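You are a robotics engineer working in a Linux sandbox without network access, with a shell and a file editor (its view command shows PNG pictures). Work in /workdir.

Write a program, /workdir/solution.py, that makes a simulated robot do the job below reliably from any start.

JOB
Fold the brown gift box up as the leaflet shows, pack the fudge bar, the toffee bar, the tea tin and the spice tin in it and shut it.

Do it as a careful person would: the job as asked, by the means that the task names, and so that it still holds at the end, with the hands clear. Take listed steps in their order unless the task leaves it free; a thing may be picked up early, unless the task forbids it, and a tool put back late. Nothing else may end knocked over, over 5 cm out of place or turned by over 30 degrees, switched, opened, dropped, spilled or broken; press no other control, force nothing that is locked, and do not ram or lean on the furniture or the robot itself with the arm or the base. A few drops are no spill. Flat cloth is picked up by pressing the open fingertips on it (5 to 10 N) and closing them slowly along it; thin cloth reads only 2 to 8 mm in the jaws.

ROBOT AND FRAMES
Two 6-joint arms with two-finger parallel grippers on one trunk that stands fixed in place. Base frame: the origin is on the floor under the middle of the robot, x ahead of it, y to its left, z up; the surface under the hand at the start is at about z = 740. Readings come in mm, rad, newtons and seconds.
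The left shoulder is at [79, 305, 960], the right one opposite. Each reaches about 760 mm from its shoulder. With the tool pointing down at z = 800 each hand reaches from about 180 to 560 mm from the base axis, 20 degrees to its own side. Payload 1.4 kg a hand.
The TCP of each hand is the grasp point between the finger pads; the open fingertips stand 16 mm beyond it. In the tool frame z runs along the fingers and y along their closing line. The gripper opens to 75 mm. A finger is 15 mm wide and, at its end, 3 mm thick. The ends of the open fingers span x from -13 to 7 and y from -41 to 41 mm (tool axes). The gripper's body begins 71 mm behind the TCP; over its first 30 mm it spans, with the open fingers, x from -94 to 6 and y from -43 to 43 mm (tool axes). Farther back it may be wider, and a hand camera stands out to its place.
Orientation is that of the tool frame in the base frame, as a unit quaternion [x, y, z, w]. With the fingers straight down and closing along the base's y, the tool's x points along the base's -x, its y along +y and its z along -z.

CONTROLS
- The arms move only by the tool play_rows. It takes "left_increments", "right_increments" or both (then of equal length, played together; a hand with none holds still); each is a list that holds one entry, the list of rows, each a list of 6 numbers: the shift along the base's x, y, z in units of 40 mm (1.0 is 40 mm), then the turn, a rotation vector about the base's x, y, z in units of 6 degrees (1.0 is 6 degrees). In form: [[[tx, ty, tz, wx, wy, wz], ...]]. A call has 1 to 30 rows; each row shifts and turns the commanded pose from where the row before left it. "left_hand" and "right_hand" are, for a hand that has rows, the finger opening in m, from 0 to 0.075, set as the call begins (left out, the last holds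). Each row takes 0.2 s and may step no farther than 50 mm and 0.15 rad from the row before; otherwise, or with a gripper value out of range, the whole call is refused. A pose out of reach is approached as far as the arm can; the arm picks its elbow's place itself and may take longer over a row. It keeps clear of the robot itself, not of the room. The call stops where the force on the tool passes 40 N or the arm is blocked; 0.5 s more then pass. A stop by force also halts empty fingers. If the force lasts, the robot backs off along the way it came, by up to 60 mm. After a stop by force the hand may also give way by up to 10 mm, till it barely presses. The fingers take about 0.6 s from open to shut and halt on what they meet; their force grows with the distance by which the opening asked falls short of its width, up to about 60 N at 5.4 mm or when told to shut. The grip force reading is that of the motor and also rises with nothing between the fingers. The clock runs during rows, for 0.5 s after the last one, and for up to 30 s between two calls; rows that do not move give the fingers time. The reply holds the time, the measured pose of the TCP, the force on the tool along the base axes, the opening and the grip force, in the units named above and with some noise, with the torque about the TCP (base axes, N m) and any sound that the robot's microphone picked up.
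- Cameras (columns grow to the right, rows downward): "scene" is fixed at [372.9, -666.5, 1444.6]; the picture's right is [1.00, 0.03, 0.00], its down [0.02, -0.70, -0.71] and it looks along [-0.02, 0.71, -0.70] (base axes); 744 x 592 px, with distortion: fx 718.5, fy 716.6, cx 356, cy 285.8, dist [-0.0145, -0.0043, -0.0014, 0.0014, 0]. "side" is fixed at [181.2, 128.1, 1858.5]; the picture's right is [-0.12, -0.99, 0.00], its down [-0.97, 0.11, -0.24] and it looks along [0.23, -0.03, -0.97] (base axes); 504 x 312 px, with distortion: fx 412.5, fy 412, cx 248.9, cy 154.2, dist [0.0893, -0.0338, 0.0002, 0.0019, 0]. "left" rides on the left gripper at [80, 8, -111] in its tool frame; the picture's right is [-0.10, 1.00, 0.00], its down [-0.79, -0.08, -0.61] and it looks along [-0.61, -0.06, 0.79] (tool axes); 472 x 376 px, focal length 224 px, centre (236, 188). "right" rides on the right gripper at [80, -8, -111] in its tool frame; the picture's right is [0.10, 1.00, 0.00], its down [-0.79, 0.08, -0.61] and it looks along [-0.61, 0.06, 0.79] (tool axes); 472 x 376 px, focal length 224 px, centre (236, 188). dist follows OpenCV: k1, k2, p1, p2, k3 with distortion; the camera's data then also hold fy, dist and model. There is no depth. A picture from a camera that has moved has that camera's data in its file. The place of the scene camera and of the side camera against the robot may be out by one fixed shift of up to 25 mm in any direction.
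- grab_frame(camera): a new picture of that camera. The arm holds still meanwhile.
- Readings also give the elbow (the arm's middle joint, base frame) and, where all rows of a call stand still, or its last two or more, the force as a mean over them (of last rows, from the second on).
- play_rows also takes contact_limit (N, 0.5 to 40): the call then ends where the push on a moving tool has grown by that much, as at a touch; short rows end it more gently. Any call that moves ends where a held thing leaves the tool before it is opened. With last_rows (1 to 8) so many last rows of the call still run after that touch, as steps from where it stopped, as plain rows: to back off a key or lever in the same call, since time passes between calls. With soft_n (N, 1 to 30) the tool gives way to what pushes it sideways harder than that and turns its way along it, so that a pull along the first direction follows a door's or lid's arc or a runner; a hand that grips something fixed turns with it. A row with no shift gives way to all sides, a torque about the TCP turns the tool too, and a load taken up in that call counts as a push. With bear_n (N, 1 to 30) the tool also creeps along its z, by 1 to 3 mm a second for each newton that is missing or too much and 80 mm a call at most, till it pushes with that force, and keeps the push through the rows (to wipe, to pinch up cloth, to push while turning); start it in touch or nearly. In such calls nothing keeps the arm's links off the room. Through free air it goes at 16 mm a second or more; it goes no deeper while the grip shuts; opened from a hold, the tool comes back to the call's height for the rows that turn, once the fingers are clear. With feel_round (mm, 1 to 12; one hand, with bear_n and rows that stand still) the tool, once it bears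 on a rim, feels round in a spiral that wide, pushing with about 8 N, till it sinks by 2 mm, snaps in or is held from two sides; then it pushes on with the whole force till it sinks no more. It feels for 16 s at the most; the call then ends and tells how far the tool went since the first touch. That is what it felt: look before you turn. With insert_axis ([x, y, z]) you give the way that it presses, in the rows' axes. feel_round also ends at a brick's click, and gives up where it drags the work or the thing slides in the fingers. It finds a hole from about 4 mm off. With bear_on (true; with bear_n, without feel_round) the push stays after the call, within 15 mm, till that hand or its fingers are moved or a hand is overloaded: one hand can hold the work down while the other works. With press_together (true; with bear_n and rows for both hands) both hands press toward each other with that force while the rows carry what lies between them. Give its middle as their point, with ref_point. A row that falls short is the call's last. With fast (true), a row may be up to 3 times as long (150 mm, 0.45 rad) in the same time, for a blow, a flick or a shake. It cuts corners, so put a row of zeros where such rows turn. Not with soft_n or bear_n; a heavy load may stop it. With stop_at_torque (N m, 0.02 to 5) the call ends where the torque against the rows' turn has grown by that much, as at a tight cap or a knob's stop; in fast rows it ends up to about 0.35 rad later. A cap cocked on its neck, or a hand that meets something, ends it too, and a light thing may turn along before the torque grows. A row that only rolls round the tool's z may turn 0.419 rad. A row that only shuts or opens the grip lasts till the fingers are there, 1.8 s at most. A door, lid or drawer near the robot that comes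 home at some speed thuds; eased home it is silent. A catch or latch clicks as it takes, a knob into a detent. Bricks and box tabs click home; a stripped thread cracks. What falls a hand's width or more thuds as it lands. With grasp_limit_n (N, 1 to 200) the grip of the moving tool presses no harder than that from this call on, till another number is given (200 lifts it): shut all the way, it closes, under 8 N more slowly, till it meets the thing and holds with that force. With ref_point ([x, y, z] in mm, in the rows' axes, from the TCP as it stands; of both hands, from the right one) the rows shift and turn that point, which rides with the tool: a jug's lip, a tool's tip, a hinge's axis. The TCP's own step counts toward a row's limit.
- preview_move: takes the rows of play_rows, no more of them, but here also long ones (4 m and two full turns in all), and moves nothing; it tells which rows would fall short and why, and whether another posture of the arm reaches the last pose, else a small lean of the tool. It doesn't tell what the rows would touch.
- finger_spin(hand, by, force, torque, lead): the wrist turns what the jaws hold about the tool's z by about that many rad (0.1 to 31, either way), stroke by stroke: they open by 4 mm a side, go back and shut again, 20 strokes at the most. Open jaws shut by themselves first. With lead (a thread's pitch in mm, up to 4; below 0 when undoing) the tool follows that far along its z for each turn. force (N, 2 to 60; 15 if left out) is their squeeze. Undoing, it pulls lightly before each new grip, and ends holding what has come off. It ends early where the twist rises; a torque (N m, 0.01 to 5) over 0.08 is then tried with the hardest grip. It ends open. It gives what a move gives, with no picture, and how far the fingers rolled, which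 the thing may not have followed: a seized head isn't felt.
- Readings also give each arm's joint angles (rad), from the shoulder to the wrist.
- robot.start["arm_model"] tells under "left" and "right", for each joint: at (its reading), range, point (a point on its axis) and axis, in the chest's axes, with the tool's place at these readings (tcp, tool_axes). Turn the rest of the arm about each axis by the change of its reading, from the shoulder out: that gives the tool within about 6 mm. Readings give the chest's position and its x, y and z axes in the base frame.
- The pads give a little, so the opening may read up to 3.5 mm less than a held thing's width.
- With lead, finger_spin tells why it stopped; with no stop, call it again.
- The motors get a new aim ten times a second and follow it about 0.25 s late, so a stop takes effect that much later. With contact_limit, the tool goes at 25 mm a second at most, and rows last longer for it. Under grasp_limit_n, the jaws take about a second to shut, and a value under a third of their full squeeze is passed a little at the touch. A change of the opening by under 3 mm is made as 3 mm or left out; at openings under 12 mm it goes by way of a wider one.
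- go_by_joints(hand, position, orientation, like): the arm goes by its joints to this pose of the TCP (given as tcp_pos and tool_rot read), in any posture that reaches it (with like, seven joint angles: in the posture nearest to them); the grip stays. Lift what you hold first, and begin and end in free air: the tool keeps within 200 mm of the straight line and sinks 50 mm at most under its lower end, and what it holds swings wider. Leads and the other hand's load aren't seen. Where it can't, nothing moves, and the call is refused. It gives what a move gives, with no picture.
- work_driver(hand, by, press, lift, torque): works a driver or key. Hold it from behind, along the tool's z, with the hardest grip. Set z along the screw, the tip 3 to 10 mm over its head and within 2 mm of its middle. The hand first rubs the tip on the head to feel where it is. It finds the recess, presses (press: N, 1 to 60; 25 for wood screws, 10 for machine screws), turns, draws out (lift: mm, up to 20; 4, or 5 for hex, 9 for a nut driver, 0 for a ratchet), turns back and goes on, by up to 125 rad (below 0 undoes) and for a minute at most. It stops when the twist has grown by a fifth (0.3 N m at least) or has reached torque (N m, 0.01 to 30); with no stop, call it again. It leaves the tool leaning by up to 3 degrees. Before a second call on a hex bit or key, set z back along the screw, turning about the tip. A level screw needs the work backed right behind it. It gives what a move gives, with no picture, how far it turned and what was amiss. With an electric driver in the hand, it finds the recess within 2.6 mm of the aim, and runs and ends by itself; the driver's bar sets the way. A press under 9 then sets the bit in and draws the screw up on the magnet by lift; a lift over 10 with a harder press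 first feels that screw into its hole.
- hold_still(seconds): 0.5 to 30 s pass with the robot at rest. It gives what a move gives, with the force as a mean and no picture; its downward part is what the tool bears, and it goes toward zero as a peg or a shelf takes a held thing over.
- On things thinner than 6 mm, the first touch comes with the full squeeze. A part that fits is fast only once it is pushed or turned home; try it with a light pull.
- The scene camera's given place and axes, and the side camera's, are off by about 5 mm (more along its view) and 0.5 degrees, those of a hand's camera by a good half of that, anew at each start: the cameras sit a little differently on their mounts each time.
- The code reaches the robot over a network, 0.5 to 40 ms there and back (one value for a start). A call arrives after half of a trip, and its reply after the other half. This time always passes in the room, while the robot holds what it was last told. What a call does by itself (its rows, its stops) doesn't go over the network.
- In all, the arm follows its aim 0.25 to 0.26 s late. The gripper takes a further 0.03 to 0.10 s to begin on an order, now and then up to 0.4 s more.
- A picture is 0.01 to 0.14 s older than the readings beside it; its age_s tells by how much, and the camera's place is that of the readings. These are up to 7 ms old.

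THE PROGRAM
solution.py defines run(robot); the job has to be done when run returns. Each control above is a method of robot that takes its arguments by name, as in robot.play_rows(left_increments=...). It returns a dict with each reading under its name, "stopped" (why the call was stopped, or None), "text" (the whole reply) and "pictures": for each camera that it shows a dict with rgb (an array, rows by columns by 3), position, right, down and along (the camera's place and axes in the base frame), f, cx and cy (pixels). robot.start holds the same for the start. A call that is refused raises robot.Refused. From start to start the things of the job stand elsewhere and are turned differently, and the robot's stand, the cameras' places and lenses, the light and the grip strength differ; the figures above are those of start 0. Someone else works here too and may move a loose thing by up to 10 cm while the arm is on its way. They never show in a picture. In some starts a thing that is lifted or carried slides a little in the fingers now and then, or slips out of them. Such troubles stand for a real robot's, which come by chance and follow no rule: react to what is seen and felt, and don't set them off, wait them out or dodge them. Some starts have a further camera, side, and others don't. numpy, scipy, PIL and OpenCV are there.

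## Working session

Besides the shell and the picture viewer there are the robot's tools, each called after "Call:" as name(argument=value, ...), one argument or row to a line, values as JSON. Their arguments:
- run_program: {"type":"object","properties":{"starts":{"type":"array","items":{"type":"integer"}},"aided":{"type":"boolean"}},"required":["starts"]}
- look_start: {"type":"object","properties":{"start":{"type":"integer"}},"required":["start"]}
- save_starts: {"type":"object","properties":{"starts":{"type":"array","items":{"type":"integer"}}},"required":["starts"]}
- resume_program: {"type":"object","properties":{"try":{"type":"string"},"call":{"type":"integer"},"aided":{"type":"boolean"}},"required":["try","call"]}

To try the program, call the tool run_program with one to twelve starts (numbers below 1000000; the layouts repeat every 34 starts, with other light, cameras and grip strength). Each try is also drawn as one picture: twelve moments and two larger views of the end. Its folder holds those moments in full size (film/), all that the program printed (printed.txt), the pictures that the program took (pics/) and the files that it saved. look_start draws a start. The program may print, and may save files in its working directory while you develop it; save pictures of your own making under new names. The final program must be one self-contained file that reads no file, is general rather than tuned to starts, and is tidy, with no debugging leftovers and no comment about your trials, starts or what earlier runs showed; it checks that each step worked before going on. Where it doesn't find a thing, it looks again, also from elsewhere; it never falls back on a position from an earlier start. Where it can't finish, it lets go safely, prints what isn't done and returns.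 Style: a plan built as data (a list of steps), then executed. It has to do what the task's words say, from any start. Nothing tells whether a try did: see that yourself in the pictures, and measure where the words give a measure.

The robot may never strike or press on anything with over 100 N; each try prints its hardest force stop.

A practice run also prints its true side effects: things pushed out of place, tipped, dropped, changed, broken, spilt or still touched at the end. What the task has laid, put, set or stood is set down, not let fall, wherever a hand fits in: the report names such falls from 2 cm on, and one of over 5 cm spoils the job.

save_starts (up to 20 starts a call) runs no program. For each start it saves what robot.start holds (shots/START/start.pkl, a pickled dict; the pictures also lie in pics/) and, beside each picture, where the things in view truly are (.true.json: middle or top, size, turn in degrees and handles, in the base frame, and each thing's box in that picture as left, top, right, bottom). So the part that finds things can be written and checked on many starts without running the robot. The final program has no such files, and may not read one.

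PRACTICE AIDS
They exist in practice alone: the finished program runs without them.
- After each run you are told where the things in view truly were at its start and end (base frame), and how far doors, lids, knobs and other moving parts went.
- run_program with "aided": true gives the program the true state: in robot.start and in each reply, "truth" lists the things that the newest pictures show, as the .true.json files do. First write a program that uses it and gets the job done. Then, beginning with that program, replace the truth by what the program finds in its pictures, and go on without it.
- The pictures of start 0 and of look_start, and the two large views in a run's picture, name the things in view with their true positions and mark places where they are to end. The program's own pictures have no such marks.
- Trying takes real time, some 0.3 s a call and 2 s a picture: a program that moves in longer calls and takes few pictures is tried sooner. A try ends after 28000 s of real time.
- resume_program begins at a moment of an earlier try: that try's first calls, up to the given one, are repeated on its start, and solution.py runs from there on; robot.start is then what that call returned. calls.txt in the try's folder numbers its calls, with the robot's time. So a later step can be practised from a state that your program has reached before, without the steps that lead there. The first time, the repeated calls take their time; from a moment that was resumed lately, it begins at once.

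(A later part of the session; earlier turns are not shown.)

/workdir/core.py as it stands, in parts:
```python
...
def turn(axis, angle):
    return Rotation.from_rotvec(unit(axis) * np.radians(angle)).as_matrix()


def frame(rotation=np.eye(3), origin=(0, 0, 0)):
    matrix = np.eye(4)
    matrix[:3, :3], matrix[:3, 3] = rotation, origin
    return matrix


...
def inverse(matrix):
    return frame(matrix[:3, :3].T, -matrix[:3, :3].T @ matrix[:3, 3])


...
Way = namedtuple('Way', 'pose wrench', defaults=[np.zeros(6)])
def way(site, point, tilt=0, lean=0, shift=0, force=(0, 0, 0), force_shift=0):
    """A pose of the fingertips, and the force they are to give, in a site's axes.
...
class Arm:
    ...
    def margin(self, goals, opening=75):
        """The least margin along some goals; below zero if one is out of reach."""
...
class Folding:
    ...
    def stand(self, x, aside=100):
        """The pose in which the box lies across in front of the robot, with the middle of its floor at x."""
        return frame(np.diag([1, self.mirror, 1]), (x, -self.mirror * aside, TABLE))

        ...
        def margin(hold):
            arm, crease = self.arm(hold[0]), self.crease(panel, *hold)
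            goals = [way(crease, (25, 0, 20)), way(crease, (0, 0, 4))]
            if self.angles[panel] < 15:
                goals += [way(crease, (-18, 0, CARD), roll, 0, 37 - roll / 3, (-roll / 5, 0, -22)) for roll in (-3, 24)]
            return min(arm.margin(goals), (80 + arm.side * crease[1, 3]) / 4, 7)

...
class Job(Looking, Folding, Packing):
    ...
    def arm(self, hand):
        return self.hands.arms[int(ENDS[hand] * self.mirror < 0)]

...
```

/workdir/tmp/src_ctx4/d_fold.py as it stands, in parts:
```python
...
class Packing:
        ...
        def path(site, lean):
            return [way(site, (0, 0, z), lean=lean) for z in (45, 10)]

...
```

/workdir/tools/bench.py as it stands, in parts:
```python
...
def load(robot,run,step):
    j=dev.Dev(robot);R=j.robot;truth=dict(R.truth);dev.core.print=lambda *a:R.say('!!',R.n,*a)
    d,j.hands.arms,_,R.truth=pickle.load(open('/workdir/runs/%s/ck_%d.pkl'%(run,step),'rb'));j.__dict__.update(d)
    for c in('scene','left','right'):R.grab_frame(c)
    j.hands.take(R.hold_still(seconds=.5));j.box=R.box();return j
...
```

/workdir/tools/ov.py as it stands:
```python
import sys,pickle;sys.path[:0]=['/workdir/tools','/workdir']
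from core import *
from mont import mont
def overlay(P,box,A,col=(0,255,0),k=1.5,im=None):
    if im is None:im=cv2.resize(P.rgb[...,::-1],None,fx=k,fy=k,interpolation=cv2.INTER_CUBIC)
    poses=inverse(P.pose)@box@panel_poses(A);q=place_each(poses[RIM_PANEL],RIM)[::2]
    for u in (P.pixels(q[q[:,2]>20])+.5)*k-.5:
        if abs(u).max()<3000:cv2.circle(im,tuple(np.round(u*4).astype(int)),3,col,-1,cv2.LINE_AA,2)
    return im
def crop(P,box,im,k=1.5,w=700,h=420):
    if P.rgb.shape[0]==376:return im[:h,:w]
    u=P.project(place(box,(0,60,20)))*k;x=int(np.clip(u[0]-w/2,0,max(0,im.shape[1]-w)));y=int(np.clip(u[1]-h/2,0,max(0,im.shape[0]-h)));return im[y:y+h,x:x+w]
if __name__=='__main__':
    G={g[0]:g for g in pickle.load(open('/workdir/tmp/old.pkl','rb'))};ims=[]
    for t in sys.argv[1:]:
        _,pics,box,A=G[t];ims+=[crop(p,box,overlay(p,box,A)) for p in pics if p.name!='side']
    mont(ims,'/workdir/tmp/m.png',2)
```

Call:
run_program(
  starts=[140,141,142,144,146,147],
  aided=true,
)

```text
start 140: the program ran to its end; ended at 836 s after 558 calls; force stops 1, the hardest at 40 N; side effects: none; picture: runs/068_start140/film.png
truly, at the start (base frame, mm): brown gift box middle [339.0, 127.0, 741.0], turned 154.0 degrees; fudge bar middle [376.0, 493.0, 751.0], turned 108.0 degrees; brown gift box inside top [338.0, 125.0, 743.0], turned 154.0 degrees; toffee bar middle [472.0, -189.0, 751.0], turned 7.0 degrees; tea tin middle [523.0, 450.0, 751.0], turned 14.0 degrees; spice tin middle [418.0, -327.0, 751.0], turned 161.0 degrees; brown gift box right front ear middle [285.0, 269.0, 741.0], turned to -0.0 degrees (shut 90.0, open 0.0); brown gift box front wall middle [384.0, 221.0, 741.0], turned to -0.0 degrees (shut 90.0,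 open 0.0); brown gift box wall top middle [396.0, 247.0, 741.0], turned to -0.0 degrees (shut 90.0, open 0.0); brown gift box inner wall middle [409.0, 273.0, 741.0], turned to 0.0 degrees (shut 90.0, open 0.0); brown gift box right side middle [240.0, 174.0, 741.0], turned to -0.0 degrees (shut 90.0, open 0.0); brown gift box lid middle [250.0, -58.0, 741.0], turned to 0.0 degrees (shut 90.0, open 0.0); brown gift box back wall middle [293.0, 32.0, 741.0], turned to -0.0 degrees (shut 90.0, open 0.0); brown gift box left lid wing middle [338.0, -103.0, 741.0], turned to 0.0 degrees (shut 90.0, open 0.0); brown gift box right lid wing middle [160.0, -18.0, 741.0], turned to 0.0 degrees (shut 90.0, open 0.0); brown gift box left back ear middle [392.0, -15.0, 741.0], turned to 0.0 degrees (shut 90.0, open 0.0)
truly, at the end (base frame, mm): brown gift box middle [388.0, 30.0, 741.0], turned -180.0 degrees; fudge bar middle [351.0, 58.0, 754.0], turned -89.0 degrees; toffee bar middle [421.0, -4.0, 754.0], turned 90.0 degrees; spice tin middle [350.0, -11.0, 754.0], turned -107.0 degrees; brown gift box wall top middle [388.0, 106.0, 793.0], turned to 88.9 degrees (shut 90.0, open 0.0); brown gift box right front ear middle [333.0, 105.0, 767.0], turned to 89.6 degrees (shut 90.0, open 0.0); brown gift box front wall middle [388.0, 109.0, 767.0], turned to 89.4 degrees (shut 90.0, open 0.0); brown gift box lid flap middle [388.0, 98.0, 774.0], turned to 87.9 degrees (shut 90.0, open 0.0); brown gift box inner wall middle [388.0, 102.0, 767.0], turned to 90.3 degrees (shut 90.0, open 0.0); brown gift box left front ear middle [443.0, 106.0, 767.0], turned to 89.6 degrees (shut 90.0, open 0.0); brown gift box right back ear middle [333.0, -46.0, 767.0], turned to 89.4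 degrees (shut 90.0, open 0.0); brown gift box back wall middle [389.0, -50.0, 767.0], turned to 87.5 degrees (shut 90.0, open 0.0); brown gift box lid middle [388.0, 23.0, 794.0], turned to 91.7 degrees (shut 90.0, open 0.0); brown gift box right lid wing middle [310.0, 26.0, 774.0], turned to 92.8 degrees (shut 90.0, open 0.0); brown gift box right side middle [304.0, 29.0, 767.0], turned to 89.5 degrees (shut 90.0, open 0.0); brown gift box left back ear middle [445.0, -46.0, 767.0], turned to 89.4 degrees (shut 90.0, open 0.0)
truly, parts that move: brown gift box right front ear turns from 90 (shut) to 0 (open) degrees: -0 at the start, -76.4 to 169.5 on the way, 89.6 at the end; brown gift box front wall turns from 90 (shut) to 0 (open) degrees: -0 at the start, -0 to 90.5 on the way, 89.4 at the end; brown gift box wall top turns from 90 (shut) to 0 (open) degrees: -0 at the start, -0 to 97.5 on the way, 88.9 at the end; brown gift box inner wall turns from 90 (shut) to 0 (open) degrees: 0 at the start, 0 to 113.5 on the way, 90.3 at the end; brown gift box right side turns from 90 (shut) to 0 (open) degrees: -0 at the start, -0 to 160.5 on the way, 89.5 at the end; brown gift box lid turns from 90 (shut) to 0 (open) degrees: 0 at the start, -1.6 to 92.1 on the way, 91.7 at the end; brown gift box back wall turns from 90 (shut) to 0 (open) degrees: -0 at the start, -1.8 to 90.5 on the way, 87.5 at the end; brown gift box left lid wing turns from 90 (shut) to 0 (open) degrees: 0 at the start, 0 to 172 on the way, 93.6 at the end

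start 141: the program ran to its end; ended at 839 s after 563 calls; force stops 1, the hardest at 40 N; side effects: none; picture: runs/068_start141/film.png
truly, at the start (base frame, mm): brown gift box middle [490.0, 120.0, 741.0], turned -32.0 degrees; fudge bar middle [474.0, 495.0, 751.0], turned 6.0 degrees; brown gift box inside top [490.0, 122.0, 743.0], turned -32.0 degrees; toffee bar middle [409.0, -186.0, 751.0], turned 97.0 degrees; tea tin middle [425.0, 387.0, 751.0], turned 170.0 degrees; spice tin middle [551.0, -314.0, 751.0], turned 47.0 degrees; brown gift box left side middle [396.0, 178.0, 741.0], turned to -0.0 degrees (shut 90.0, open 0.0); brown gift box left back ear middle [452.0, 266.0, 741.0], turned to 0.0 degrees (shut 90.0, open 0.0); brown gift box inner wall middle [404.0, -18.0, 741.0], turned to -0.0 degrees (shut 90.0, open 0.0); brown gift box wall top middle [419.0, 7.0, 741.0], turned to -0.0 degrees (shut 90.0, open 0.0); brown gift box left front ear middle [341.0, 89.0, 741.0], turned to -0.0 degrees (shut 90.0, open 0.0); brown gift box front wall middle [434.0, 31.0, 741.0], turned to -0.0 degrees (shut 90.0, open 0.0); brown gift box left lid wing middle [515.0, 349.0, 741.0], turned to 0.0 degrees (shut 90.0, open 0.0); brown gift box back wall middle [545.0, 209.0, 741.0], turned to -0.0 degrees (shut 90.0, open 0.0); brown gift box right front ear middle [527.0, -27.0, 741.0], turned to -0.0 degrees (shut 90.0, open 0.0); brown gift box lid middle [597.0, 294.0, 741.0], turned to 0.0 degrees (shut 90.0, open 0.0)
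truly, at the end (base frame, mm): brown gift box middle [386.0, -27.0, 741.0], turned 0.0 degrees; fudge bar middle [422.0, 4.0, 754.0], turned -90.0 degrees; brown gift box inside top [386.0, -26.0, 743.0], turned 0.0 degrees; toffee bar middle [350.0, -58.0, 754.0], turned 90.0 degrees; tea tin middle [350.0, 13.0, 754.0], turned 75.0 degrees; spice tin middle [422.0, -61.0, 754.0], turned 136.0 degrees; brown gift box wall top middle [386.0, -103.0, 793.0], turned to 88.9 degrees (shut 90.0, open 0.0); brown gift box left front ear middle [331.0, -103.0, 767.0], turned to 89.6 degrees (shut 90.0, open 0.0); brown gift box front wall middle [386.0, -107.0, 767.0], turned to 89.4 degrees (shut 90.0, open 0.0); brown gift box lid flap middle [386.0, -95.0, 774.0], turned to 87.9 degrees (shut 90.0, open 0.0); brown gift box inner wall middle [386.0, -100.0, 767.0], turned to 90.2 degrees (shut 90.0, open 0.0); brown gift box right front ear middle [441.0, -103.0, 767.0], turned to 89.6 degrees (shut 90.0, open 0.0); brown gift box left back ear middle [331.0, 49.0, 767.0], turned to 89.5 degrees (shut 90.0, open 0.0); brown gift box back wall middle [386.0, 53.0, 767.0], turned to 87.5 degrees (shut 90.0, open 0.0); brown gift box lid middle [386.0, -20.0, 794.0], turned to 91.7 degrees (shut 90.0, open 0.0); brown gift box left lid wing middle [307.0, -23.0, 774.0], turned to 92.9 degrees (shut 90.0, open 0.0)
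truly, parts that move: brown gift box left side turns from 90 (shut) to 0 (open) degrees: -0 at the start, -0 to 160.9 on the way, 90.2 at the end; brown gift box left back ear turns from 90 (shut) to 0 (open) degrees: 0 at the start, -77.6 to 171.9 on the way, 89.5 at the end; brown gift box inner wall turns from 90 (shut) to 0 (open) degrees: -0 at the start, -0 to 109.9 on the way, 90.2 at the end; brown gift box wall top turns from 90 (shut) to 0 (open) degrees: -0 at the start, -0 to 98 on the way, 88.9 at the end; brown gift box left front ear turns from 90 (shut) to 0 (open) degrees: -0 at the start, -77.7 to 170.7 on the way, 89.6 at the end; brown gift box front wall turns from 90 (shut) to 0 (open) degrees: -0 at the start, -0 to 90.5 on the way, 89.4 at the end; brown gift box left lid wing turns from 90 (shut) to 0 (open) degrees: 0 at the start, 0 to 172 on the way, 92.9 at the end; brown gift box back wall turns from 90 (shut) to 0 (open) degrees: -0 at the start, -1.7 to 90.5 on the way, 87.5 at the end

start 142: the program ran to its end; ended at 848 s after 572 calls; force stops 0; side effects: none; picture: runs/068_start142/film.png
truly, at the start (base frame, mm): brown gift box middle [408.0, -57.0, 741.0], turned -20.0 degrees; fudge bar middle [543.0, 381.0, 751.0], turned -100.0 degrees; brown gift box inside top [408.0, -55.0, 743.0], turned -20.0 degrees; toffee bar middle [337.0, -446.0, 751.0], turned -46.0 degrees; tea tin middle [266.0, 134.0, 751.0], turned -132.0 degrees; spice tin middle [412.0, -334.0, 751.0], turned -167.0 degrees; brown gift box left back ear middle [340.0, 78.0, 741.0], turned to 0.0 degrees (shut 90.0, open 0.0); brown gift box left lid wing middle [384.0, 172.0, 741.0], turned to 0.0 degrees (shut 90.0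, open 0.0); brown gift box left side middle [305.0, -20.0, 741.0], turned to -0.0 degrees (shut 90.0, open 0.0); brown gift box back wall middle [443.0, 42.0, 741.0], turned to -0.0 degrees (shut 90.0, open 0.0); brown gift box lid middle [476.0, 135.0, 741.0], turned to 0.0 degrees (shut 90.0, open 0.0); brown gift box left front ear middle [269.0, -119.0, 741.0], turned to -0.0 degrees (shut 90.0, open 0.0); brown gift box wall top middle [363.0, -183.0, 741.0], turned to -0.0 degrees (shut 90.0, open 0.0); brown gift box inner wall middle [353.0, -210.0, 741.0], turned to -0.0 degrees (shut 90.0, open 0.0); brown gift box front wall middle [373.0, -156.0, 741.0], turned to -0.0 degrees (shut 90.0, open 0.0); brown gift box lid flap middle [508.0, 225.0, 741.0], turned to 0.0 degrees (shut 90.0, open 0.0)
truly, at the end (base frame, mm): brown gift box middle [386.0, -31.0, 741.0], turned 0.0 degrees; fudge bar middle [420.0, -1.0, 754.0], turned 90.0 degrees; brown gift box inside top [386.0, -29.0, 743.0], turned 0.0 degrees; toffee bar middle [345.0, -61.0, 754.0], turned 90.0 degrees; tea tin middle [351.0, 5.0, 754.0], turned -154.0 degrees; spice tin middle [421.0, -64.0, 754.0], turned -61.0 degrees; brown gift box wall top middle [386.0, -107.0, 793.0], turned to 89.4 degrees (shut 90.0, open 0.0); brown gift box left front ear middle [331.0, -106.0, 767.0], turned to 89.6 degrees (shut 90.0, open 0.0); brown gift box front wall middle [386.0, -110.0, 767.0], turned to 89.4 degrees (shut 90.0, open 0.0); brown gift box lid flap middle [386.0, -98.0, 774.0], turned to 87.9 degrees (shut 90.0, open 0.0); brown gift box inner wall middle [386.0, -103.0, 767.0], turned to 89.8 degrees (shut 90.0, open 0.0); brown gift box left back ear middle [331.0, 45.0, 767.0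], turned to 89.5 degrees (shut 90.0, open 0.0); brown gift box back wall middle [386.0, 50.0, 767.0], turned to 87.5 degrees (shut 90.0, open 0.0); brown gift box lid middle [386.0, -23.0, 794.0], turned to 91.6 degrees (shut 90.0, open 0.0); brown gift box left lid wing middle [307.0, -27.0, 774.0], turned to 91.2 degrees (shut 90.0, open 0.0); brown gift box left side middle [302.0, -30.0, 767.0], turned to 90.2 degrees (shut 90.0, open 0.0)
truly, parts that move: brown gift box left back ear turns from 90 (shut) to 0 (open) degrees: 0 at the start, -78.4 to 171.9 on the way, 89.5 at the end; brown gift box left lid wing turns from 90 (shut) to 0 (open) degrees: 0 at the start, 0 to 172 on the way, 91.2 at the end; brown gift box left side turns from 90 (shut) to 0 (open) degrees: -0 at the start, -0 to 161.1 on the way, 90.2 at the end; brown gift box back wall turns from 90 (shut) to 0 (open) degrees: -0 at the start, -1.9 to 90.5 on the way, 87.5 at the end; brown gift box lid turns from 90 (shut) to 0 (open) degrees: 0 at the start, -1.2 to 92.1 on the way, 91.6 at the end; brown gift box left front ear turns from 90 (shut) to 0 (open) degrees: -0 at the start, -78.4 to 169.2 on the way, 89.6 at the end; brown gift box wall top turns from 90 (shut) to 0 (open) degrees: -0 at the start, -0 to 98 on the way, 89.4 at the end; brown gift box inner wall turns from 90 (shut) to 0 (open) degrees: -0 at the start, -0 to 113.8 on the way, 89.8 at the end

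start 144: the program ran to its end; ended at 804 s after 546 calls; force stops 0; side effects: none; picture: runs/068_start144/film.png
truly, at the start (base frame, mm): brown gift box middle [443.0, 122.0, 741.0], turned 18.0 degrees; fudge bar middle [390.0, 560.0, 751.0], turned 86.0 degrees; brown gift box inside top [442.0, 123.0, 743.0], turned 18.0 degrees; toffee bar middle [482.0, -229.0, 751.0], turned 98.0 degrees; tea tin middle [482.0, 494.0, 751.0], turned 131.0 degrees; spice tin middle [469.0, -140.0, 751.0], turned 117.0 degrees; brown gift box left lid wing middle [285.0, 289.0, 741.0], turned to 0.0 degrees (shut 90.0, open 0.0); brown gift box left back ear middle [306.0, 187.0, 741.0], turned to 0.0 degrees (shut 90.0, open 0.0); brown gift box left front ear middle [371.0, -12.0, 741.0], turned to -0.0 degrees (shut 90.0, open 0.0); brown gift box lid middle [380.0, 316.0, 741.0], turned to 0.0 degrees (shut 90.0, open 0.0); brown gift box back wall middle [410.0, 222.0, 741.0], turned to -0.0 degrees (shut 90.0, open 0.0); brown gift box left side middle [338.0, 88.0, 741.0], turned to -0.0 degrees (shut 90.0, open 0.0); brown gift box lid flap middle [351.0, 406.0, 741.0], turned to 0.0 degrees (shut 90.0, open 0.0); brown gift box right lid wing middle [473.0, 350.0, 741.0], turned to 0.0 degrees (shut 90.0, open 0.0); brown gift box front wall middle [475.0, 22.0, 741.0], turned to -0.0 degrees (shut 90.0, open 0.0); brown gift box right back ear middle [515.0, 255.0, 741.0], turned to 0.0 degrees (shut 90.0, open 0.0)
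truly, at the end (base frame, mm): brown gift box middle [385.0, -35.0, 741.0], turned 0.0 degrees; fudge bar middle [416.0, -3.0, 754.0], turned -91.0 degrees; brown gift box inside top [385.0, -34.0, 743.0], turned 0.0 degrees; toffee bar middle [349.0, -65.0, 754.0], turned 90.0 degrees; tea tin middle [347.0, 7.0, 754.0], turned 15.0 degrees; spice tin middle [422.0, -69.0, 754.0], turned -169.0 degrees; brown gift box wall top middle [385.0, -111.0, 793.0], turned to 89.0 degrees (shut 90.0, open 0.0); brown gift box left front ear middle [330.0, -111.0, 767.0], turned to 89.6 degrees (shut 90.0, open 0.0); brown gift box front wall middle [385.0, -115.0, 767.0], turned to 89.4 degrees (shut 90.0, open 0.0); brown gift box lid flap middle [385.0, -103.0, 774.0], turned to 87.9 degrees (shut 90.0, open 0.0); brown gift box inner wall middle [385.0, -108.0, 767.0], turned to 90.2 degrees (shut 90.0, open 0.0); brown gift box right front ear middle [440.0, -112.0, 767.0], turned to 89.6 degrees (shut 90.0, open 0.0); brown gift box left back ear middle [330.0, 41.0, 767.0], turned to 89.4 degrees (shut 90.0, open 0.0); brown gift box back wall middle [386.0, 45.0, 767.0], turned to 87.5 degrees (shut 90.0, open 0.0); brown gift box lid middle [385.0, -28.0, 794.0], turned to 91.6 degrees (shut 90.0, open 0.0); brown gift box left lid wing middle [307.0, -31.0, 774.0], turned to 92.6 degrees (shut 90.0, open 0.0)
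truly, parts that move: brown gift box left lid wing turns from 90 (shut) to 0 (open) degrees: 0 at the start, 0 to 172 on the way, 92.6 at the end; brown gift box left back ear turns from 90 (shut) to 0 (open) degrees: 0 at the start, -45.3 to 166 on the way, 89.4 at the end; brown gift box left front ear turns from 90 (shut) to 0 (open) degrees: -0 at the start, -45.3 to 170.4 on the way, 89.6 at the end; brown gift box lid turns from 90 (shut) to 0 (open) degrees: 0 at the start, -1.8 to 92.7 on the way, 91.6 at the end; brown gift box back wall turns from 90 (shut) to 0 (open) degrees: -0 at the start, -1.7 to 90.5 on the way, 87.5 at the end; brown gift box left side turns from 90 (shut) to 0 (open) degrees: -0 at the start, -0 to 151.9 on the way, 89.5 at the end; brown gift box lid flap turns from 90 (shut) to 0 (open) degrees: 0 at the start, 0 to 134.5 on the way, 87.9 at the end; brown gift box right lid wing turns from 90 (shut) to 0 (open) degrees: 0 at the start, 0 to 172 on the way, 93.5 at the end

start 146: the program ran to its end; ended at 1109 s after 749 calls; force stops 0; side effects: none; picture: runs/068_start146/film.png
truly, at the start (base frame, mm): brown gift box middle [396.0, 134.0, 741.0], turned 5.0 degrees; fudge bar middle [525.0, 447.0, 751.0], turned -61.0 degrees; brown gift box inside top [396.0, 136.0, 743.0], turned 5.0 degrees; toffee bar middle [386.0, -196.0, 751.0], turned -25.0 degrees; tea tin middle [316.0, 513.0, 751.0], turned -8.0 degrees; spice tin middle [368.0, -387.0, 751.0], turned 88.0 degrees; brown gift box left front ear middle [296.0, 20.0, 741.0], turned to -0.0 degrees (shut 90.0, open 0.0); brown gift box wall top middle [408.0, 1.0, 741.0], turned to -0.0 degrees (shut 90.0, open 0.0); brown gift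 box inner wall middle [411.0, -27.0, 741.0], turned to -0.0 degrees (shut 90.0, open 0.0); brown gift box front wall middle [405.0, 30.0, 741.0], turned to -0.0 degrees (shut 90.0, open 0.0); brown gift box left side middle [287.0, 124.0, 741.0], turned to -0.0 degrees (shut 90.0, open 0.0); brown gift box left back ear middle [277.0, 228.0, 741.0], turned to 0.0 degrees (shut 90.0, open 0.0); brown gift box back wall middle [386.0, 239.0, 741.0], turned to -0.0 degrees (shut 90.0, open 0.0); brown gift box left lid wing middle [278.0, 332.0, 741.0], turned to 0.0 degrees (shut 90.0, open 0.0); brown gift box lid middle [377.0, 338.0, 741.0], turned to 0.0 degrees (shut 90.0, open 0.0); brown gift box right front ear middle [515.0, 40.0, 741.0], turned to -0.0 degrees (shut 90.0, open 0.0)
truly, at the end (base frame, mm): brown gift box middle [385.0, -36.0, 741.0], turned -1.0 degrees; fudge bar middle [422.0, -1.0, 754.0], turned -90.0 degrees; brown gift box inside top [385.0, -34.0, 743.0], turned -1.0 degrees; toffee bar middle [351.0, -64.0, 754.0], turned 89.0 degrees; tea tin middle [350.0, 5.0, 754.0], turned -138.0 degrees; spice tin middle [421.0, -68.0, 754.0], turned -167.0 degrees; brown gift box wall top middle [384.0, -112.0, 793.0], turned to 83.6 degrees (shut 90.0, open 0.0); brown gift box left front ear middle [330.0, -111.0, 766.0], turned to 89.6 degrees (shut 90.0, open 0.0); brown gift box front wall middle [384.0, -115.0, 767.0], turned to 89.5 degrees (shut 90.0, open 0.0); brown gift box inner wall middle [384.0, -108.0, 768.0], turned to 95.6 degrees (shut 90.0, open 0.0); brown gift box lid flap middle [384.0, -103.0, 772.0], turned to 87.5 degrees (shut 90.0, open 0.0); brown gift box right front ear middle [439.0, -112.0, 767.0], turned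 to 89.6 degrees (shut 90.0, open 0.0); brown gift box left back ear middle [331.0, 41.0, 766.0], turned to 89.5 degrees (shut 90.0, open 0.0); brown gift box lid middle [385.0, -29.0, 793.0], turned to 92.1 degrees (shut 90.0, open 0.0); brown gift box back wall middle [386.0, 45.0, 767.0], turned to 87.5 degrees (shut 90.0, open 0.0); brown gift box left lid wing middle [307.0, -31.0, 773.0], turned to 93.8 degrees (shut 90.0, open 0.0)
truly, parts that move: brown gift box left front ear turns from 90 (shut) to 0 (open) degrees: -0 at the start, -77.1 to 170.4 on the way, 89.6 at the end; brown gift box wall top turns from 90 (shut) to 0 (open) degrees: -0 at the start, -0 to 98 on the way, 83.6 at the end; brown gift box inner wall turns from 90 (shut) to 0 (open) degrees: -0 at the start, -0 to 104 on the way, 95.6 at the end; brown gift box front wall turns from 90 (shut) to 0 (open) degrees: -0 at the start, -0 to 90.5 on the way, 89.5 at the end; brown gift box left side turns from 90 (shut) to 0 (open) degrees: -0 at the start, -0 to 160.8 on the way, 91.4 at the end; brown gift box left back ear turns from 90 (shut) to 0 (open) degrees: 0 at the start, -77 to 171.6 on the way, 89.5 at the end; brown gift box back wall turns from 90 (shut) to 0 (open) degrees: -0 at the start, -1.6 to 90.5 on the way, 87.5 at the end; brown gift box left lid wing turns from 90 (shut) to 0 (open) degrees: 0 at the start, 0 to 172 on the way, 93.8 at the end

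start 147: the program ran to its end; ended at 824 s after 546 calls; force stops 0; side effects: none; picture: runs/068_start147/film.png
truly, at the start (base frame, mm): brown gift box middle [453.0, 37.0, 741.0], turned -153.0 degrees; fudge bar middle [328.0, 367.0, 751.0], turned 136.0 degrees; brown gift box inside top [454.0, 36.0, 743.0], turned -153.0 degrees; toffee bar middle [347.0, -279.0, 751.0], turned -11.0 degrees; tea tin middle [450.0, 433.0, 751.0], turned -53.0 degrees; spice tin middle [282.0, -441.0, 751.0], turned 99.0 degrees; brown gift box right back ear middle [403.0, -105.0, 741.0], turned to 0.0 degrees (shut 90.0, open 0.0); brown gift box right side middle [356.0, -12.0, 741.0], turned to -0.0 degrees (shut 90.0, open 0.0); brown gift box right front ear middle [308.0, 82.0, 741.0], turned to -0.0 degrees (shut 90.0, open 0.0); brown gift box right lid wing middle [459.0, -192.0, 741.0], turned to 0.0 degrees (shut 90.0, open 0.0); brown gift box inner wall middle [380.0, 182.0, 741.0], turned to -0.0 degrees (shut 90.0, open 0.0); brown gift box wall top middle [393.0, 157.0, 741.0], turned to -0.0 degrees (shut 90.0, open 0.0); brown gift box front wall middle [406.0, 131.0, 741.0], turned to -0.0 degrees (shut 90.0, open 0.0); brown gift box back wall middle [501.0, -56.0, 741.0], turned to -0.0 degrees (shut 90.0, open 0.0); brown gift box lid middle [546.0, -145.0, 741.0], turned to 0.0 degrees (shut 90.0, open 0.0); brown gift box left front ear middle [504.0, 181.0, 741.0], turned to -0.0 degrees (shut 90.0, open 0.0)
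truly, at the end (base frame, mm): brown gift box middle [388.0, 29.0, 741.0], turned -180.0 degrees; fudge bar middle [351.0, 56.0, 754.0], turned 90.0 degrees; brown gift box inside top [388.0, 27.0, 743.0], turned -180.0 degrees; toffee bar middle [421.0, -4.0, 754.0], turned 90.0 degrees; tea tin middle [422.0, 60.0, 754.0], turned -161.0 degrees; spice tin middle [349.0, -18.0, 754.0], turned -114.0 degrees; brown gift box wall top middle [388.0, 105.0, 792.0], turned to 91.3 degrees (shut 90.0, open 0.0); brown gift box right front ear middle [333.0, 105.0, 767.0], turned to 89.6 degrees (shut 90.0, open 0.0); brown gift box front wall middle [388.0, 108.0, 767.0], turned to 89.4 degrees (shut 90.0, open 0.0); brown gift box lid flap middle [388.0, 97.0, 773.0], turned to 87.7 degrees (shut 90.0, open 0.0); brown gift box inner wall middle [388.0, 101.0, 767.0], turned to 87.9 degrees (shut 90.0, open 0.0); brown gift box left front ear middle [443.0, 105.0, 767.0], turned to 89.6 degrees (shut 90.0, open 0.0); brown gift box right back ear middle [333.0, -47.0, 767.0], turned to 89.5 degrees (shut 90.0, open 0.0); brown gift box back wall middle [388.0, -51.0, 767.0], turned to 87.5 degrees (shut 90.0, open 0.0); brown gift box lid middle [388.0, 22.0, 793.0], turned to 91.9 degrees (shut 90.0, open 0.0); brown gift box right lid wing middle [310.0, 25.0, 774.0], turned to 92.9 degrees (shut 90.0, open 0.0)
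truly, parts that move: brown gift box right back ear turns from 90 (shut) to 0 (open) degrees: 0 at the start, -77.7 to 170.3 on the way, 89.5 at the end; brown gift box right side turns from 90 (shut) to 0 (open) degrees: -0 at the start, -0 to 160.9 on the way, 90.2 at the end; brown gift box right front ear turns from 90 (shut) to 0 (open) degrees: -0 at the start, -77.8 to 169.8 on the way, 89.6 at the end; brown gift box right lid wing turns from 90 (shut) to 0 (open) degrees: 0 at the start, 0 to 172 on the way, 92.9 at the end; brown gift box inner wall turns from 90 (shut) to 0 (open) degrees: -0 at the start, -0 to 109.3 on the way, 87.9 at the end; brown gift box wall top turns from 90 (shut) to 0 (open) degrees: -0 at the start, -0 to 98 on the way, 91.3 at the end; brown gift box front wall turns from 90 (shut) to 0 (open) degrees: -0 at the start, -0 to 90.5 on the way, 89.4 at the end; brown gift box back wall turns from 90 (shut) to 0 (open) degrees: -0 at the start, -1.8 to 90.5 on the way, 87.5 at the end
```

```bash
cd /workdir; for d in runs/068_*; do echo "## $d"; grep -v '^==\|^gauge' $d/sum.txt | cut -c1-170; done; echo; for d in runs/068_*; do grep -A1 'hover:' $d/trace.txt | grep spot | awk '{printf "%s %s; ",$3,$4}'; echo; done
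```

```text
## runs/068_start140
116 stroke:885 l e27,-12,17 F2,1,0 w50 fs:16 stopped in row 3 (left hand): the force on the tool passed its limit at 40 N (the readings are from after the stop); the comm
199 sweep_ea:1092 l e5,1,3 F-4,2,0 w0 fs:82 ffe:172 the left forearm leant on something, up to 7 N
   room 2.9 tea tin fud -39,-28/-37,-28 tof 33,37/33,34 tea 36,-40/35,-41 spi -42,48/-38,41
   room 8.9 fudge bar fud -38,-28/-37,-28 tof 33,37/33,34 tea 35,-32/34,-34 spi -42,48/-38,41
DONE fw:94
## runs/068_start141
295 seat_tab:1168 r e1,-9,-7 F1,1,0 w10 B:(382,-114,-1,1) wt:75 iw:106 stopped in row 2 (left hand): the force on the tool passed its limit at 40 N (the readings are from
   room 7.6 toffee bar fud 39,37/35,32 tof -38,-29/-36,-30 tea -38,44/-36,40 spi 36,-32/36,-34
DONE fw:94
## runs/068_start142
   look 85 gauge:1009 err 9,-2,0 ns 11/11 VISION
   room 1.3 toffee bar fud 34,32/34,30 tof -39,-35/-38,-38 tea -36,39/-34,35 spi 36,-30/36,-33
   room 8.4 toffee bar fud 34,32/34,31 tof -42,-29/-40,-30 tea -36,39/-35,36 spi 36,-31/36,-32
DONE
## runs/068_start144
   look 300 gauge:1009 err 3,2,0 nw 20/29 VISION
   room -1.7 spice tin fud 33,34/31,32 tof -36,-29/-35,-30 tea -39,45/-38,42 spi 37,-44/36,-45
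   room 7.8 toffee bar fud 32,34/31,32 tof -37,-29/-36,-31 tea -40,46/-38,41 spi 37,-32/37,-34
DONE fw:94
## runs/068_start146
52 carry:1409 r e-19,85,-1 F-6,0,0 w16 tof:(453,-295,751,0) stopped in row 8 (right hand): the held thing left the tool; the commanded pose is now the measured one
!! 54 make room: the right hand was held up
   look 245 approach:863<sweep_ea err -7,-1,0 VISION
!! 470 fold the back wall up: the back wall does not stay up
!! 504 fold the back wall up: the back wall does not stay up
!! 538 fold the back wall up: the back wall does not stay up
!! 572 fold the back wall up: the back wall does not stay up
!! 606 fold the back wall up: the back wall does not stay up
   room 0.5 toffee bar fud 37,37/35,36 tof -37,-36/-34,-39 tea -38,43/-36,40 spi 36,-30/36,-31
   room 9.0 toffee bar fud 36,37/35,36 tof -36,-28/-35,-29 tea -38,43/-36,40 spi 35,-31/36,-31
DONE wt:84 iw:96 nw:94
## runs/068_start147
   look 106 gauge:1009 err 1,0,0 ns 24/31 VISION
   room 10.8 fudge bar fud -39,-26/-37,-27 tof 33,37/33,33 tea 35,-28/34,-31 spi -42,51/-39,47
   look 517 is_shut:1281 err 1,1,1 BW 25/32 lid 9/-0 VISION
DONE fw:94

tof 1,1; tof 1,1; fud 3,2; fud 3,1; tof 1,-1; tof 1,-1; tea 3,0; tea 4,-1; spi 1,1; spi 2,1; 
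spi 0,0; spi 1,0; tof 0,3; tof 0,2; fud 3,2; fud 4,1; tof 0,-2; tof 1,-2; tea 4,2; tea 4,1; spi 1,-1; spi 1,0; 
tea 2,-1; tea 2,-2; spi 0,-1; spi 1,-1; fud 3,-2; fud 2,0; tof 1,-3; tof 1,-2; tea 3,1; tea 3,0; spi 1,-1; spi 1,-1; 
spi 0,0; spi 1,-1; tof 0,1; tof 0,2; fud 1,2; fud 0,3; tof -1,-4; tof -1,-4; tea 2,3; tea 2,0; tea 4,2; tea 2,3; tea 2,3; spi 1,-3; spi 0,-4; 
tof 1,1; tof 1,0; tof -; tof -1,0; tof 0,0; fud -4,1; fud -1,-1; tof 0,-1; tof 0,1; tof 0,1; tea 1,2; tea 2,3; spi 0,-1; spi 0,-1; 
fud -1,-1; fud 0,-1; tof 1,-1; tof 1,-2; fud -2,1; fud 0,0; tof 0,-1; tof 0,-1; tea 0,1; tea 0,2; spi 4,-7; spi 4,-7; 
```

```bash
cd /workdir && for s in 140 141 146; do echo "## $s"; grep "seat_tab\|press_fr" runs/068_start$s/trace.txt | cut -c1-110; done
```

```text
## 140
277 seat_tab:1164 l e0,-3,8 F1,1,6 w28 iw:53
278 seat_tab:1165 l e1,0,2 F2,2,-1 w13 wt:74 iw:97
279 seat_tab:1164 l e0,0,-2 F-2,1,2 w28 
280 seat_tab:1165 l e1,5,-8 F4,-5,-4 w9 B:(383,107,3,1) wt:66 iw:114
281 seat_tab:1168 l e1,4,-8 F3,-4,-4 w11 
282 seat_tab:1169 l e1,6,-6 F-3,-1,-1 w10 wt:69 iw:111
283 seat_tab:1170 l e3,5,-8 F0,-3,18 w10 CLICK wt:80 iw:101
284 seat_tab:1171 l e0,4,-5 F4,-2,0 w10 
285 seat_tab:1174 l e1,0,0 F2,-2,-1 w24 
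286 seat_tab:1175 l e0,-1,0 F4,-2,-2 w24 
293 press_fr:1187 l e0,-1,-1 F0,1,2 w0 
294 press_fr:1188 l e-1,-4,-1 F1,0,24 w0 wt:89 iw:90
295 press_fr:1190 l e1,-1,2 F0,1,-2 w0 
## 141
291 seat_tab:1164 r e-1,2,8 F1,0,5 w28 iw:54
292 seat_tab:1165 r e-1,0,3 F2,-1,3 w12 wt:72 iw:102
293 seat_tab:1164 r e1,-1,-1 F2,0,2 w28 
294 seat_tab:1165 r e1,-6,-7 F5,5,-1 w9 B:(381,-110,-1,1) iw:110
295 seat_tab:1168 r e1,-9,-7 F1,1,0 w10 B:(382,-114,-1,1) wt:75 iw:106 stopped in row 2 (left hand): the force
298 seat_tab:1163 l e1,-11,4 F0,-2,17 w0 
299 seat_tab:1164 r e0,-4,1 F1,0,2 w28 iw:103
300 seat_tab:1165 r e0,-8,-5 F5,1,-3 w9 
301 seat_tab:1168 r e0,-8,-5 F4,0,-3 w9 
302 seat_tab:1169 r e2,-8,-3 F-2,0,0 w10 
303 seat_tab:1170 r e3,-9,-1 F1,2,20 w10 CLICK wt:79
304 seat_tab:1171 r e1,-7,1 F2,0,0 w10 
305 seat_tab:1174 r e0,-4,0 F3,1,0 w24 iw:100
306 seat_tab:1175 r e0,0,2 F-1,-1,-2 w24 
313 press_fr:1187 r e-4,-1,0 F-4,-2,0 w0 
314 press_fr:1188 r e0,3,1 F1,0,23 w0 wt:89 iw:90
315 press_fr:1190 r e1,-1,2 F1,0,-2 w0 
## 146
300 seat_tab:1164 r e-3,-2,5 F-4,-6,4 w23 wt:94 iw:66
301 seat_tab:1165 r e-1,-6,0 F5,4,0 w9 wt:76 iw:104
302 seat_tab:1168 r e-1,-6,0 F2,2,-1 w9 
303 seat_tab:1169 r e-1,-6,1 F-2,2,2 w10 CLICK wt:80 iw:101
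304 seat_tab:1170 r e1,-7,-6 F1,3,20 w10 B:(384,-111,0,0)
305 seat_tab:1171 r e-2,-6,-4 F5,2,-1 w10 
306 seat_tab:1174 r e-2,-1,-2 F3,2,-2 w24 
307 seat_tab:1175 r e-1,-2,0 F3,1,-2 w24 
314 press_fr:1187 r e-2,1,-2 F1,0,3 w0 
315 press_fr:1188 r e0,2,1 F0,0,26 w0 wt:89 iw:90
316 press_fr:1190 r e0,0,1 F0,0,-2 w0 
```

```bash
cd /workdir && grep "look.*raise_ba\|wt:8[0-9]" runs/068_start146/trace.txt | cut -c1-120 | tail -16; for d in runs/05[2-8]_* runs/06[08]_*; do [ -f $d/trace.txt ] && grep "look.*inspect.*raise_ba" $d/trace.txt | head -1 | awk '{printf "%s ",$7}'; done; echo; cat tools/lv.py | head -30; ls -la runs/068_start146/log.pkl
```

```text
303 seat_tab:1169 r e-1,-6,1 F-2,2,2 w10 CLICK wt:80 iw:101
315 press_fr:1188 r e0,2,1 F0,0,26 w0 wt:89 iw:90
   look 470 inspect:778<raise_ba err 1,1,0 BW 5/5
497 raise_ba:1220 r e4,16,0 F-2,-1,5 w2 B:(386,-143,0,28) wt:84 iw:95 BW:28 fbe:82
   look 504 inspect:778<raise_ba err 2,1,-1 BW 6/7
   look 538 inspect:778<raise_ba err 1,1,0 BW 7/7
   look 572 inspect:778<raise_ba err 1,1,0 BW 8/8
   look 606 inspect:778<raise_ba err 2,1,0 BW 19/19
633 raise_ba:1220 r e3,5,10 F-1,-1,7 w2 B:(387,-166,2,70) wt:81 iw:98 BW:70 fbe:88
   look 640 inspect:778<raise_ba err 1,1,0 BW 22/22
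== 15 fold back wall up 456-640 t934 wt:81 iw:98 BW:22
724 swing_li:1242 l e-6,3,-4 F-4,3,2 w70 wt:84 BW:90 lid:47 fbe:90
DONE wt:84 iw:96 nw:94
31/31 32/32 31/31 31/31 31/31 31/32 35/32 31/32 32/32 21/22 1/-0 29/31 33/31 32/32 32/32 30/32 31/32 32/32 32/32 30/32 32/32 26/27 32/32 32/32 31/32 32/32 32/32 31/32 31/32 31/32 32/32 32/31 5/5 31/32 
"""lv.py RUN_startS call call ... : logged pictures with the true (green) outline"""
import sys,os,pickle;sys.path[:0]=['/workdir/tools','/workdir']
from ov import *
os.path.exists('/workdir/tmp/m.png') and os.remove('/workdir/tmp/m.png')
L=pickle.load(open(f'/workdir/runs/{sys.argv[1]}/log.pkl','rb'))['log'];ims=[];k=float(os.environ.get('K',1))
for n in map(int,sys.argv[2:]):
    i=min(range(len(L)),key=lambda i:abs(L[i]['n']-n));e=L[i];t=e if 'tbox' in e else L[min(i+1,len(L)-1)];p=Picture(e['data']);p.pose=e['pose']
    im=overlay(p,t['tbox'],t['tangles'],k=k) if 'tbox' in t and os.environ.get('O') else cv2.resize(p.rgb[...,::-1],None,fx=k,fy=k,interpolation=cv2.INTER_CUBIC)
    ims.append(crop(p,e['box'],im,k,int(472*k),int(int(os.environ.get('H',280))*k)))
mont(ims,'/workdir/tmp/m.png',int(os.environ.get('C',2)),labels=sys.argv[2:])
-rw-r--r-- 1 agent agent 183363747 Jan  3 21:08 runs/068_start146/log.pkl
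```

```bash
cd /workdir && grep "grip_tra\|raise_ba" runs/068_start146/trace.txt | grep -v "look\|approach\|park" | cut -c1-120 | awk 'NR<=14 || NR>28'; for d in runs/05[2-8]_* runs/06[08]_*; do [ -f $d/trace.txt ] && echo "$(basename $d | sed s/.*start//) $(grep -B1 -m1 "raise_ba:" $d/trace.txt | sed -E 's/^[0-9]+ [a-z_]+:[0-9]+ //; s/ (n|f)[a-z]+:[0-9]+//g' | tr '\n' '|')"; done | grep BW | cut -c1-130
```

```text
461 grip_tra:983 r e1,-1,-2 F0,0,2 w40 
462 grip_tra:984 r e0,0,-3 F1,1,1 w2 B:(381,-101,0,0)
463 raise_ba:1220 r e3,17,-3 F-1,-1,5 w2 B:(386,-142,0,23) BW:23
464 raise_ba:1221 r e-2,-7,-4 F-1,0,5 w2 B:(381,-108,0,0) BW:5
465 raise_ba:1223 r e-1,-2,-3 F-4,-4,3 w2 B:(383,-32,0,1)
466 raise_ba:1224 r e-1,-3,-3 F0,-1,0 w40 
484 grip_tra:983 r e-2,-1,-2 F1,-1,2 w40 
485 grip_tra:984 r e-2,-2,-2 F-2,-1,2 w2 
495 grip_tra:983 r e-1,-1,-3 F1,-1,2 w40 
496 grip_tra:984 r e-2,-1,-4 F1,0,2 w2 
497 raise_ba:1220 r e4,16,0 F-2,-1,5 w2 B:(386,-143,0,28) wt:84 iw:95 BW:28 fbe:82
498 raise_ba:1221 r e-1,-7,-4 F-1,1,8 w2 B:(381,-109,-1,0) BW:6 fbe:79
499 raise_ba:1223 r e-2,-3,-3 F-2,-2,3 w2 B:(381,-34,0,1)
500 raise_ba:1224 r e0,-1,-1 F-1,-3,1 w40 
567 raise_ba:1223 r e-1,-3,-4 F1,-2,4 w2 B:(383,-32,0,1)
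568 raise_ba:1224 r e1,-2,-3 F-2,-2,2 w40 
586 grip_tra:983 r e-3,-1,-2 F1,0,2 w40 
587 grip_tra:984 r e-4,0,-2 F0,0,2 w2 B:(380,-31,0,1)
597 grip_tra:983 r e-2,-1,-2 F0,-1,3 w40 
598 grip_tra:984 r e-2,-1,-2 F0,-1,2 w2 
599 raise_ba:1220 r e4,8,12 F-1,0,8 w2 B:(388,-161,2,59) BW:59 fbe:87
600 raise_ba:1221 r e-1,-4,-2 F0,-2,11 w2 B:(382,-109,-1,0) BW:19 fbe:79
601 raise_ba:1223 r e2,-2,-1 F0,0,3 w2 B:(386,-34,0,2)
602 raise_ba:1224 r e2,-1,-2 F-2,-2,2 w40 
620 grip_tra:983 r e-2,0,-1 F1,-2,1 w40 
621 grip_tra:984 r e-2,0,-1 F2,-1,2 w2 
631 grip_tra:983 r e-2,0,-1 F1,-1,3 w40 
632 grip_tra:984 r e-2,0,-2 F1,0,2 w2 
633 raise_ba:1220 r e3,5,10 F-1,-1,7 w2 B:(387,-166,2,70) wt:81 iw:98 BW:70 fbe:88
634 raise_ba:1221 r e-3,-7,-2 F-1,-1,7 w2 B:(380,-111,-1,0) BW:24 fbe:81
635 raise_ba:1223 r e0,-5,-1 F-2,-2,1 w2 B:(384,-37,0,1)
636 raise_ba:1224 r e3,-2,0 F-1,-2,1 w40 
68 r e-3,-2,-2 F-1,0,2 w2 B:(378,-100,0,0)|r e-2,-1,6 F-3,-4,5 w2 B:(378,-110,1,88) BW:88|
69 l e0,1,-4 F0,0,2 w2 |l e1,0,5 F-2,2,5 w2 B:(385,109,0,88) BW:88|
70 l e-2,1,-1 F0,1,2 w2 B:(386,98,4,0)|l e-2,-1,5 F-2,2,5 w2 B:(381,109,0,88) BW:88|
71 l e-2,-1,-2 F1,1,3 w2 B:(378,100,0,0)|l e0,-6,5 F-2,2,5 w2 B:(383,107,0,87) BW:87|
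94 r e-2,1,-2 F1,-1,1 w2 |r e0,-2,-1 F-1,-3,2 w2 B:(385,-111,0,89) BW:89|
107 r e-4,0,-3 F0,0,1 w2 B:(377,-101,0,0)|r e1,2,5 F-1,-2,4 w2 B:(388,-165,1,88) BW:88|
109 r e-2,-1,-3 F0,0,1 w2 B:(379,-100,-1,0)|r e1,2,4 F-1,-3,4 w2 B:(385,-164,0,88) BW:88|
110 r e-2,1,-3 F2,-2,3 w2 B:(382,-101,-4,0)|r e-1,2,2 F-2,-2,4 w2 B:(384,-170,0,88) BW:88|
111 l e-3,2,-3 F0,0,1 w2 B:(376,101,0,0)|l e2,-1,6 F-2,2,5 w2 B:(386,169,-1,88) BW:88|
112 r e-2,-2,-2 F1,0,2 w2 |r e4,4,11 F-1,-1,7 w2 B:(389,-165,2,68) wt:86 iw:93 BW:68|
116 l e3,1,-2 F2,0,1 w2 |l e5,-2,5 F-1,3,3 w2 B:(389,168,-1,88) BW:88|
114 l e-2,1,-3 F2,1,1 w2 |l e3,-4,2 F-3,2,5 w2 B:(388,163,0,87) BW:87|
118 r e1,-2,-2 F1,0,2 w2 |r e5,0,5 F-2,-3,4 w2 B:(389,-167,2,88) BW:88|
120 l e-1,0,-3 F1,1,3 w2 |l e3,-2,3 F-2,2,5 w2 B:(385,166,0,87) BW:87|
121 l e-2,2,-3 F0,1,2 w2 B:(380,96,0,0)|l e2,1,5 F-1,2,5 w2 B:(385,171,-1,88) BW:88|
122 r e-3,-1,-3 F1,1,3 w2 B:(382,-102,0,0)|r e0,2,2 F-1,-3,4 w2 B:(386,-165,1,88) BW:88|
124 r e-1,0,-1 F2,-1,1 w2 |r e3,1,5 F-1,-2,4 w2 B:(387,-168,1,88) BW:88|
126 r e-2,0,-3 F1,0,2 w2 |r e2,3,3 F-1,-1,5 w2 B:(386,-168,1,88) BW:88|
127 l e-1,-1,-4 F1,1,1 w2 B:(380,102,0,0)|l e2,-3,2 F-2,2,4 w2 B:(387,164,-1,87) BW:87|
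129 r e-3,1,-1 F0,0,1 w2 B:(379,-98,0,0)|r e3,2,2 F-2,-2,4 w2 B:(387,-170,0,88) BW:88|
132 r e0,-1,-4 F1,0,1 w2 |r e4,3,9 F0,-1,7 w2 B:(388,-163,1,83) wt:86 iw:93 BW:83|
133 l e-1,0,-3 F0,0,2 w2 |l e2,-1,7 F0,2,5 w2 B:(387,167,-1,88) BW:88|
135 r e-3,1,-3 F1,0,2 w2 B:(377,-102,0,0)|r e1,3,3 F-2,-3,4 w2 B:(386,-167,0,88) BW:88|
214 r e-2,0,-3 F0,0,2 w2 B:(382,-100,0,0)|r e1,4,2 F-2,-1,4 w2 B:(387,-165,1,87) BW:87|
215 l e-2,-1,-2 F0,0,2 w2 B:(380,100,0,0)|l e1,-4,1 F-2,2,4 w2 B:(386,168,0,87) BW:88|
220 r e-2,3,1 F0,0,3 w2 |r e1,4,3 F0,-1,4 w2 B:(387,-169,1,88) BW:88|
223 l e-1,4,-3 F1,-1,1 w2 B:(378,101,0,0)|l e6,2,10 F-1,1,7 w2 B:(391,172,-1,89) BW:89|
140 l e-3,0,-3 F-1,0,2 w2 B:(378,99,0,0)|l e2,-2,4 F-1,2,5 w2 B:(385,170,0,88) BW:88|
141 r e-2,-1,-1 F0,0,2 w2 |r e3,0,7 F-2,-2,5 w2 B:(389,-170,1,88) BW:88|
142 r e-2,0,-2 F1,1,1 w2 B:(383,-98,0,0)|r e1,4,3 F-1,-1,4 w2 B:(386,-167,1,88) BW:88|
144 r e0,-1,-1 F1,-1,1 w2|r e3,2,6 F-1,-1,5 w2 B:(389,-170,0,88) BW:88|
146 r e0,0,-3 F1,1,1 w2 B:(381,-101,0,0)|r e3,17,-3 F-1,-1,5 w2 B:(386,-142,0,23) BW:23|
147 l e1,1,-1 F0,0,2 w2 |l e2,-2,4 F-1,2,4 w2 B:(387,168,-1,88) BW:88|
```

```bash
cd /workdir; cat > tmp/r1.py <<'E'
import sys,pickle;sys.path[:0]=['tools','.']
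from core import *
d,arms,_,_=pickle.load(open('runs/068_start146/ck_15.pkl','rb'))
j=Job.__new__(Job);j.__dict__.update(d);arm=arms[1]
def held(angle,lean,height,at=20,press=3):
    crease=j.crease('back wall');grip=way(j.crease('near side','front',at),(0,0,height),lean=lean,force=(0,0,-press))
    return Way(crease@frame(turn((0,1,0),angle))@inverse(crease)@grip.pose,grip.wrench)
for lean,h in((50,34),(50,20),(45,16)):
  print(lean,h)
  for aside in(100,140,180,220,250,280):
    j.box=j.stand(385,aside);print('  ',aside,[round(arm.margin([held(a,lean,h)],0)) for a in range(0,89,11)])
E
python tmp/r1.py; grep "== 15" runs/068_start146/sum.txt
```

```text
50 34
   100 [29, 36, 43, 45, 46, 33, 18, -1, -100]
   140 [29, 33, 40, 45, 46, 37, 24, 9, -10]
   180 [30, 32, 37, 44, 46, 41, 30, 17, 2]
   220 [24, 33, 35, 40, 46, 44, 34, 23, 11]
   250 [13, 27, 35, 38, 44, 46, 37, 28, 17]
   280 [3, 18, 31, 37, 41, 47, 40, 32, 22]
50 20
   100 [29, 35, 43, 44, 45, 36, 21, 3, -100]
   140 [28, 32, 39, 44, 45, 40, 27, 13, -5]
   180 [30, 31, 36, 42, 45, 44, 32, 20, 6]
   220 [24, 32, 34, 39, 45, 46, 37, 26, 14]
   250 [13, 26, 34, 37, 42, 46, 40, 30, 19]
   280 [3, 17, 29, 36, 40, 45, 43, 34, 24]
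45 16
   100 [31, 38, 43, 44, 45, 31, 16, -3, -100]
   140 [29, 34, 41, 44, 45, 36, 23, 7, -11]
   180 [30, 32, 37, 44, 45, 40, 28, 15, 1]
   220 [29, 32, 35, 40, 45, 44, 34, 22, 9]
   250 [19, 31, 34, 38, 44, 45, 37, 27, 15]
   280 [9, 22, 33, 36, 41, 45, 40, 31, 20]
== 15 fold back wall up 456-640 t934 wt:81 iw:98 BW:22
```

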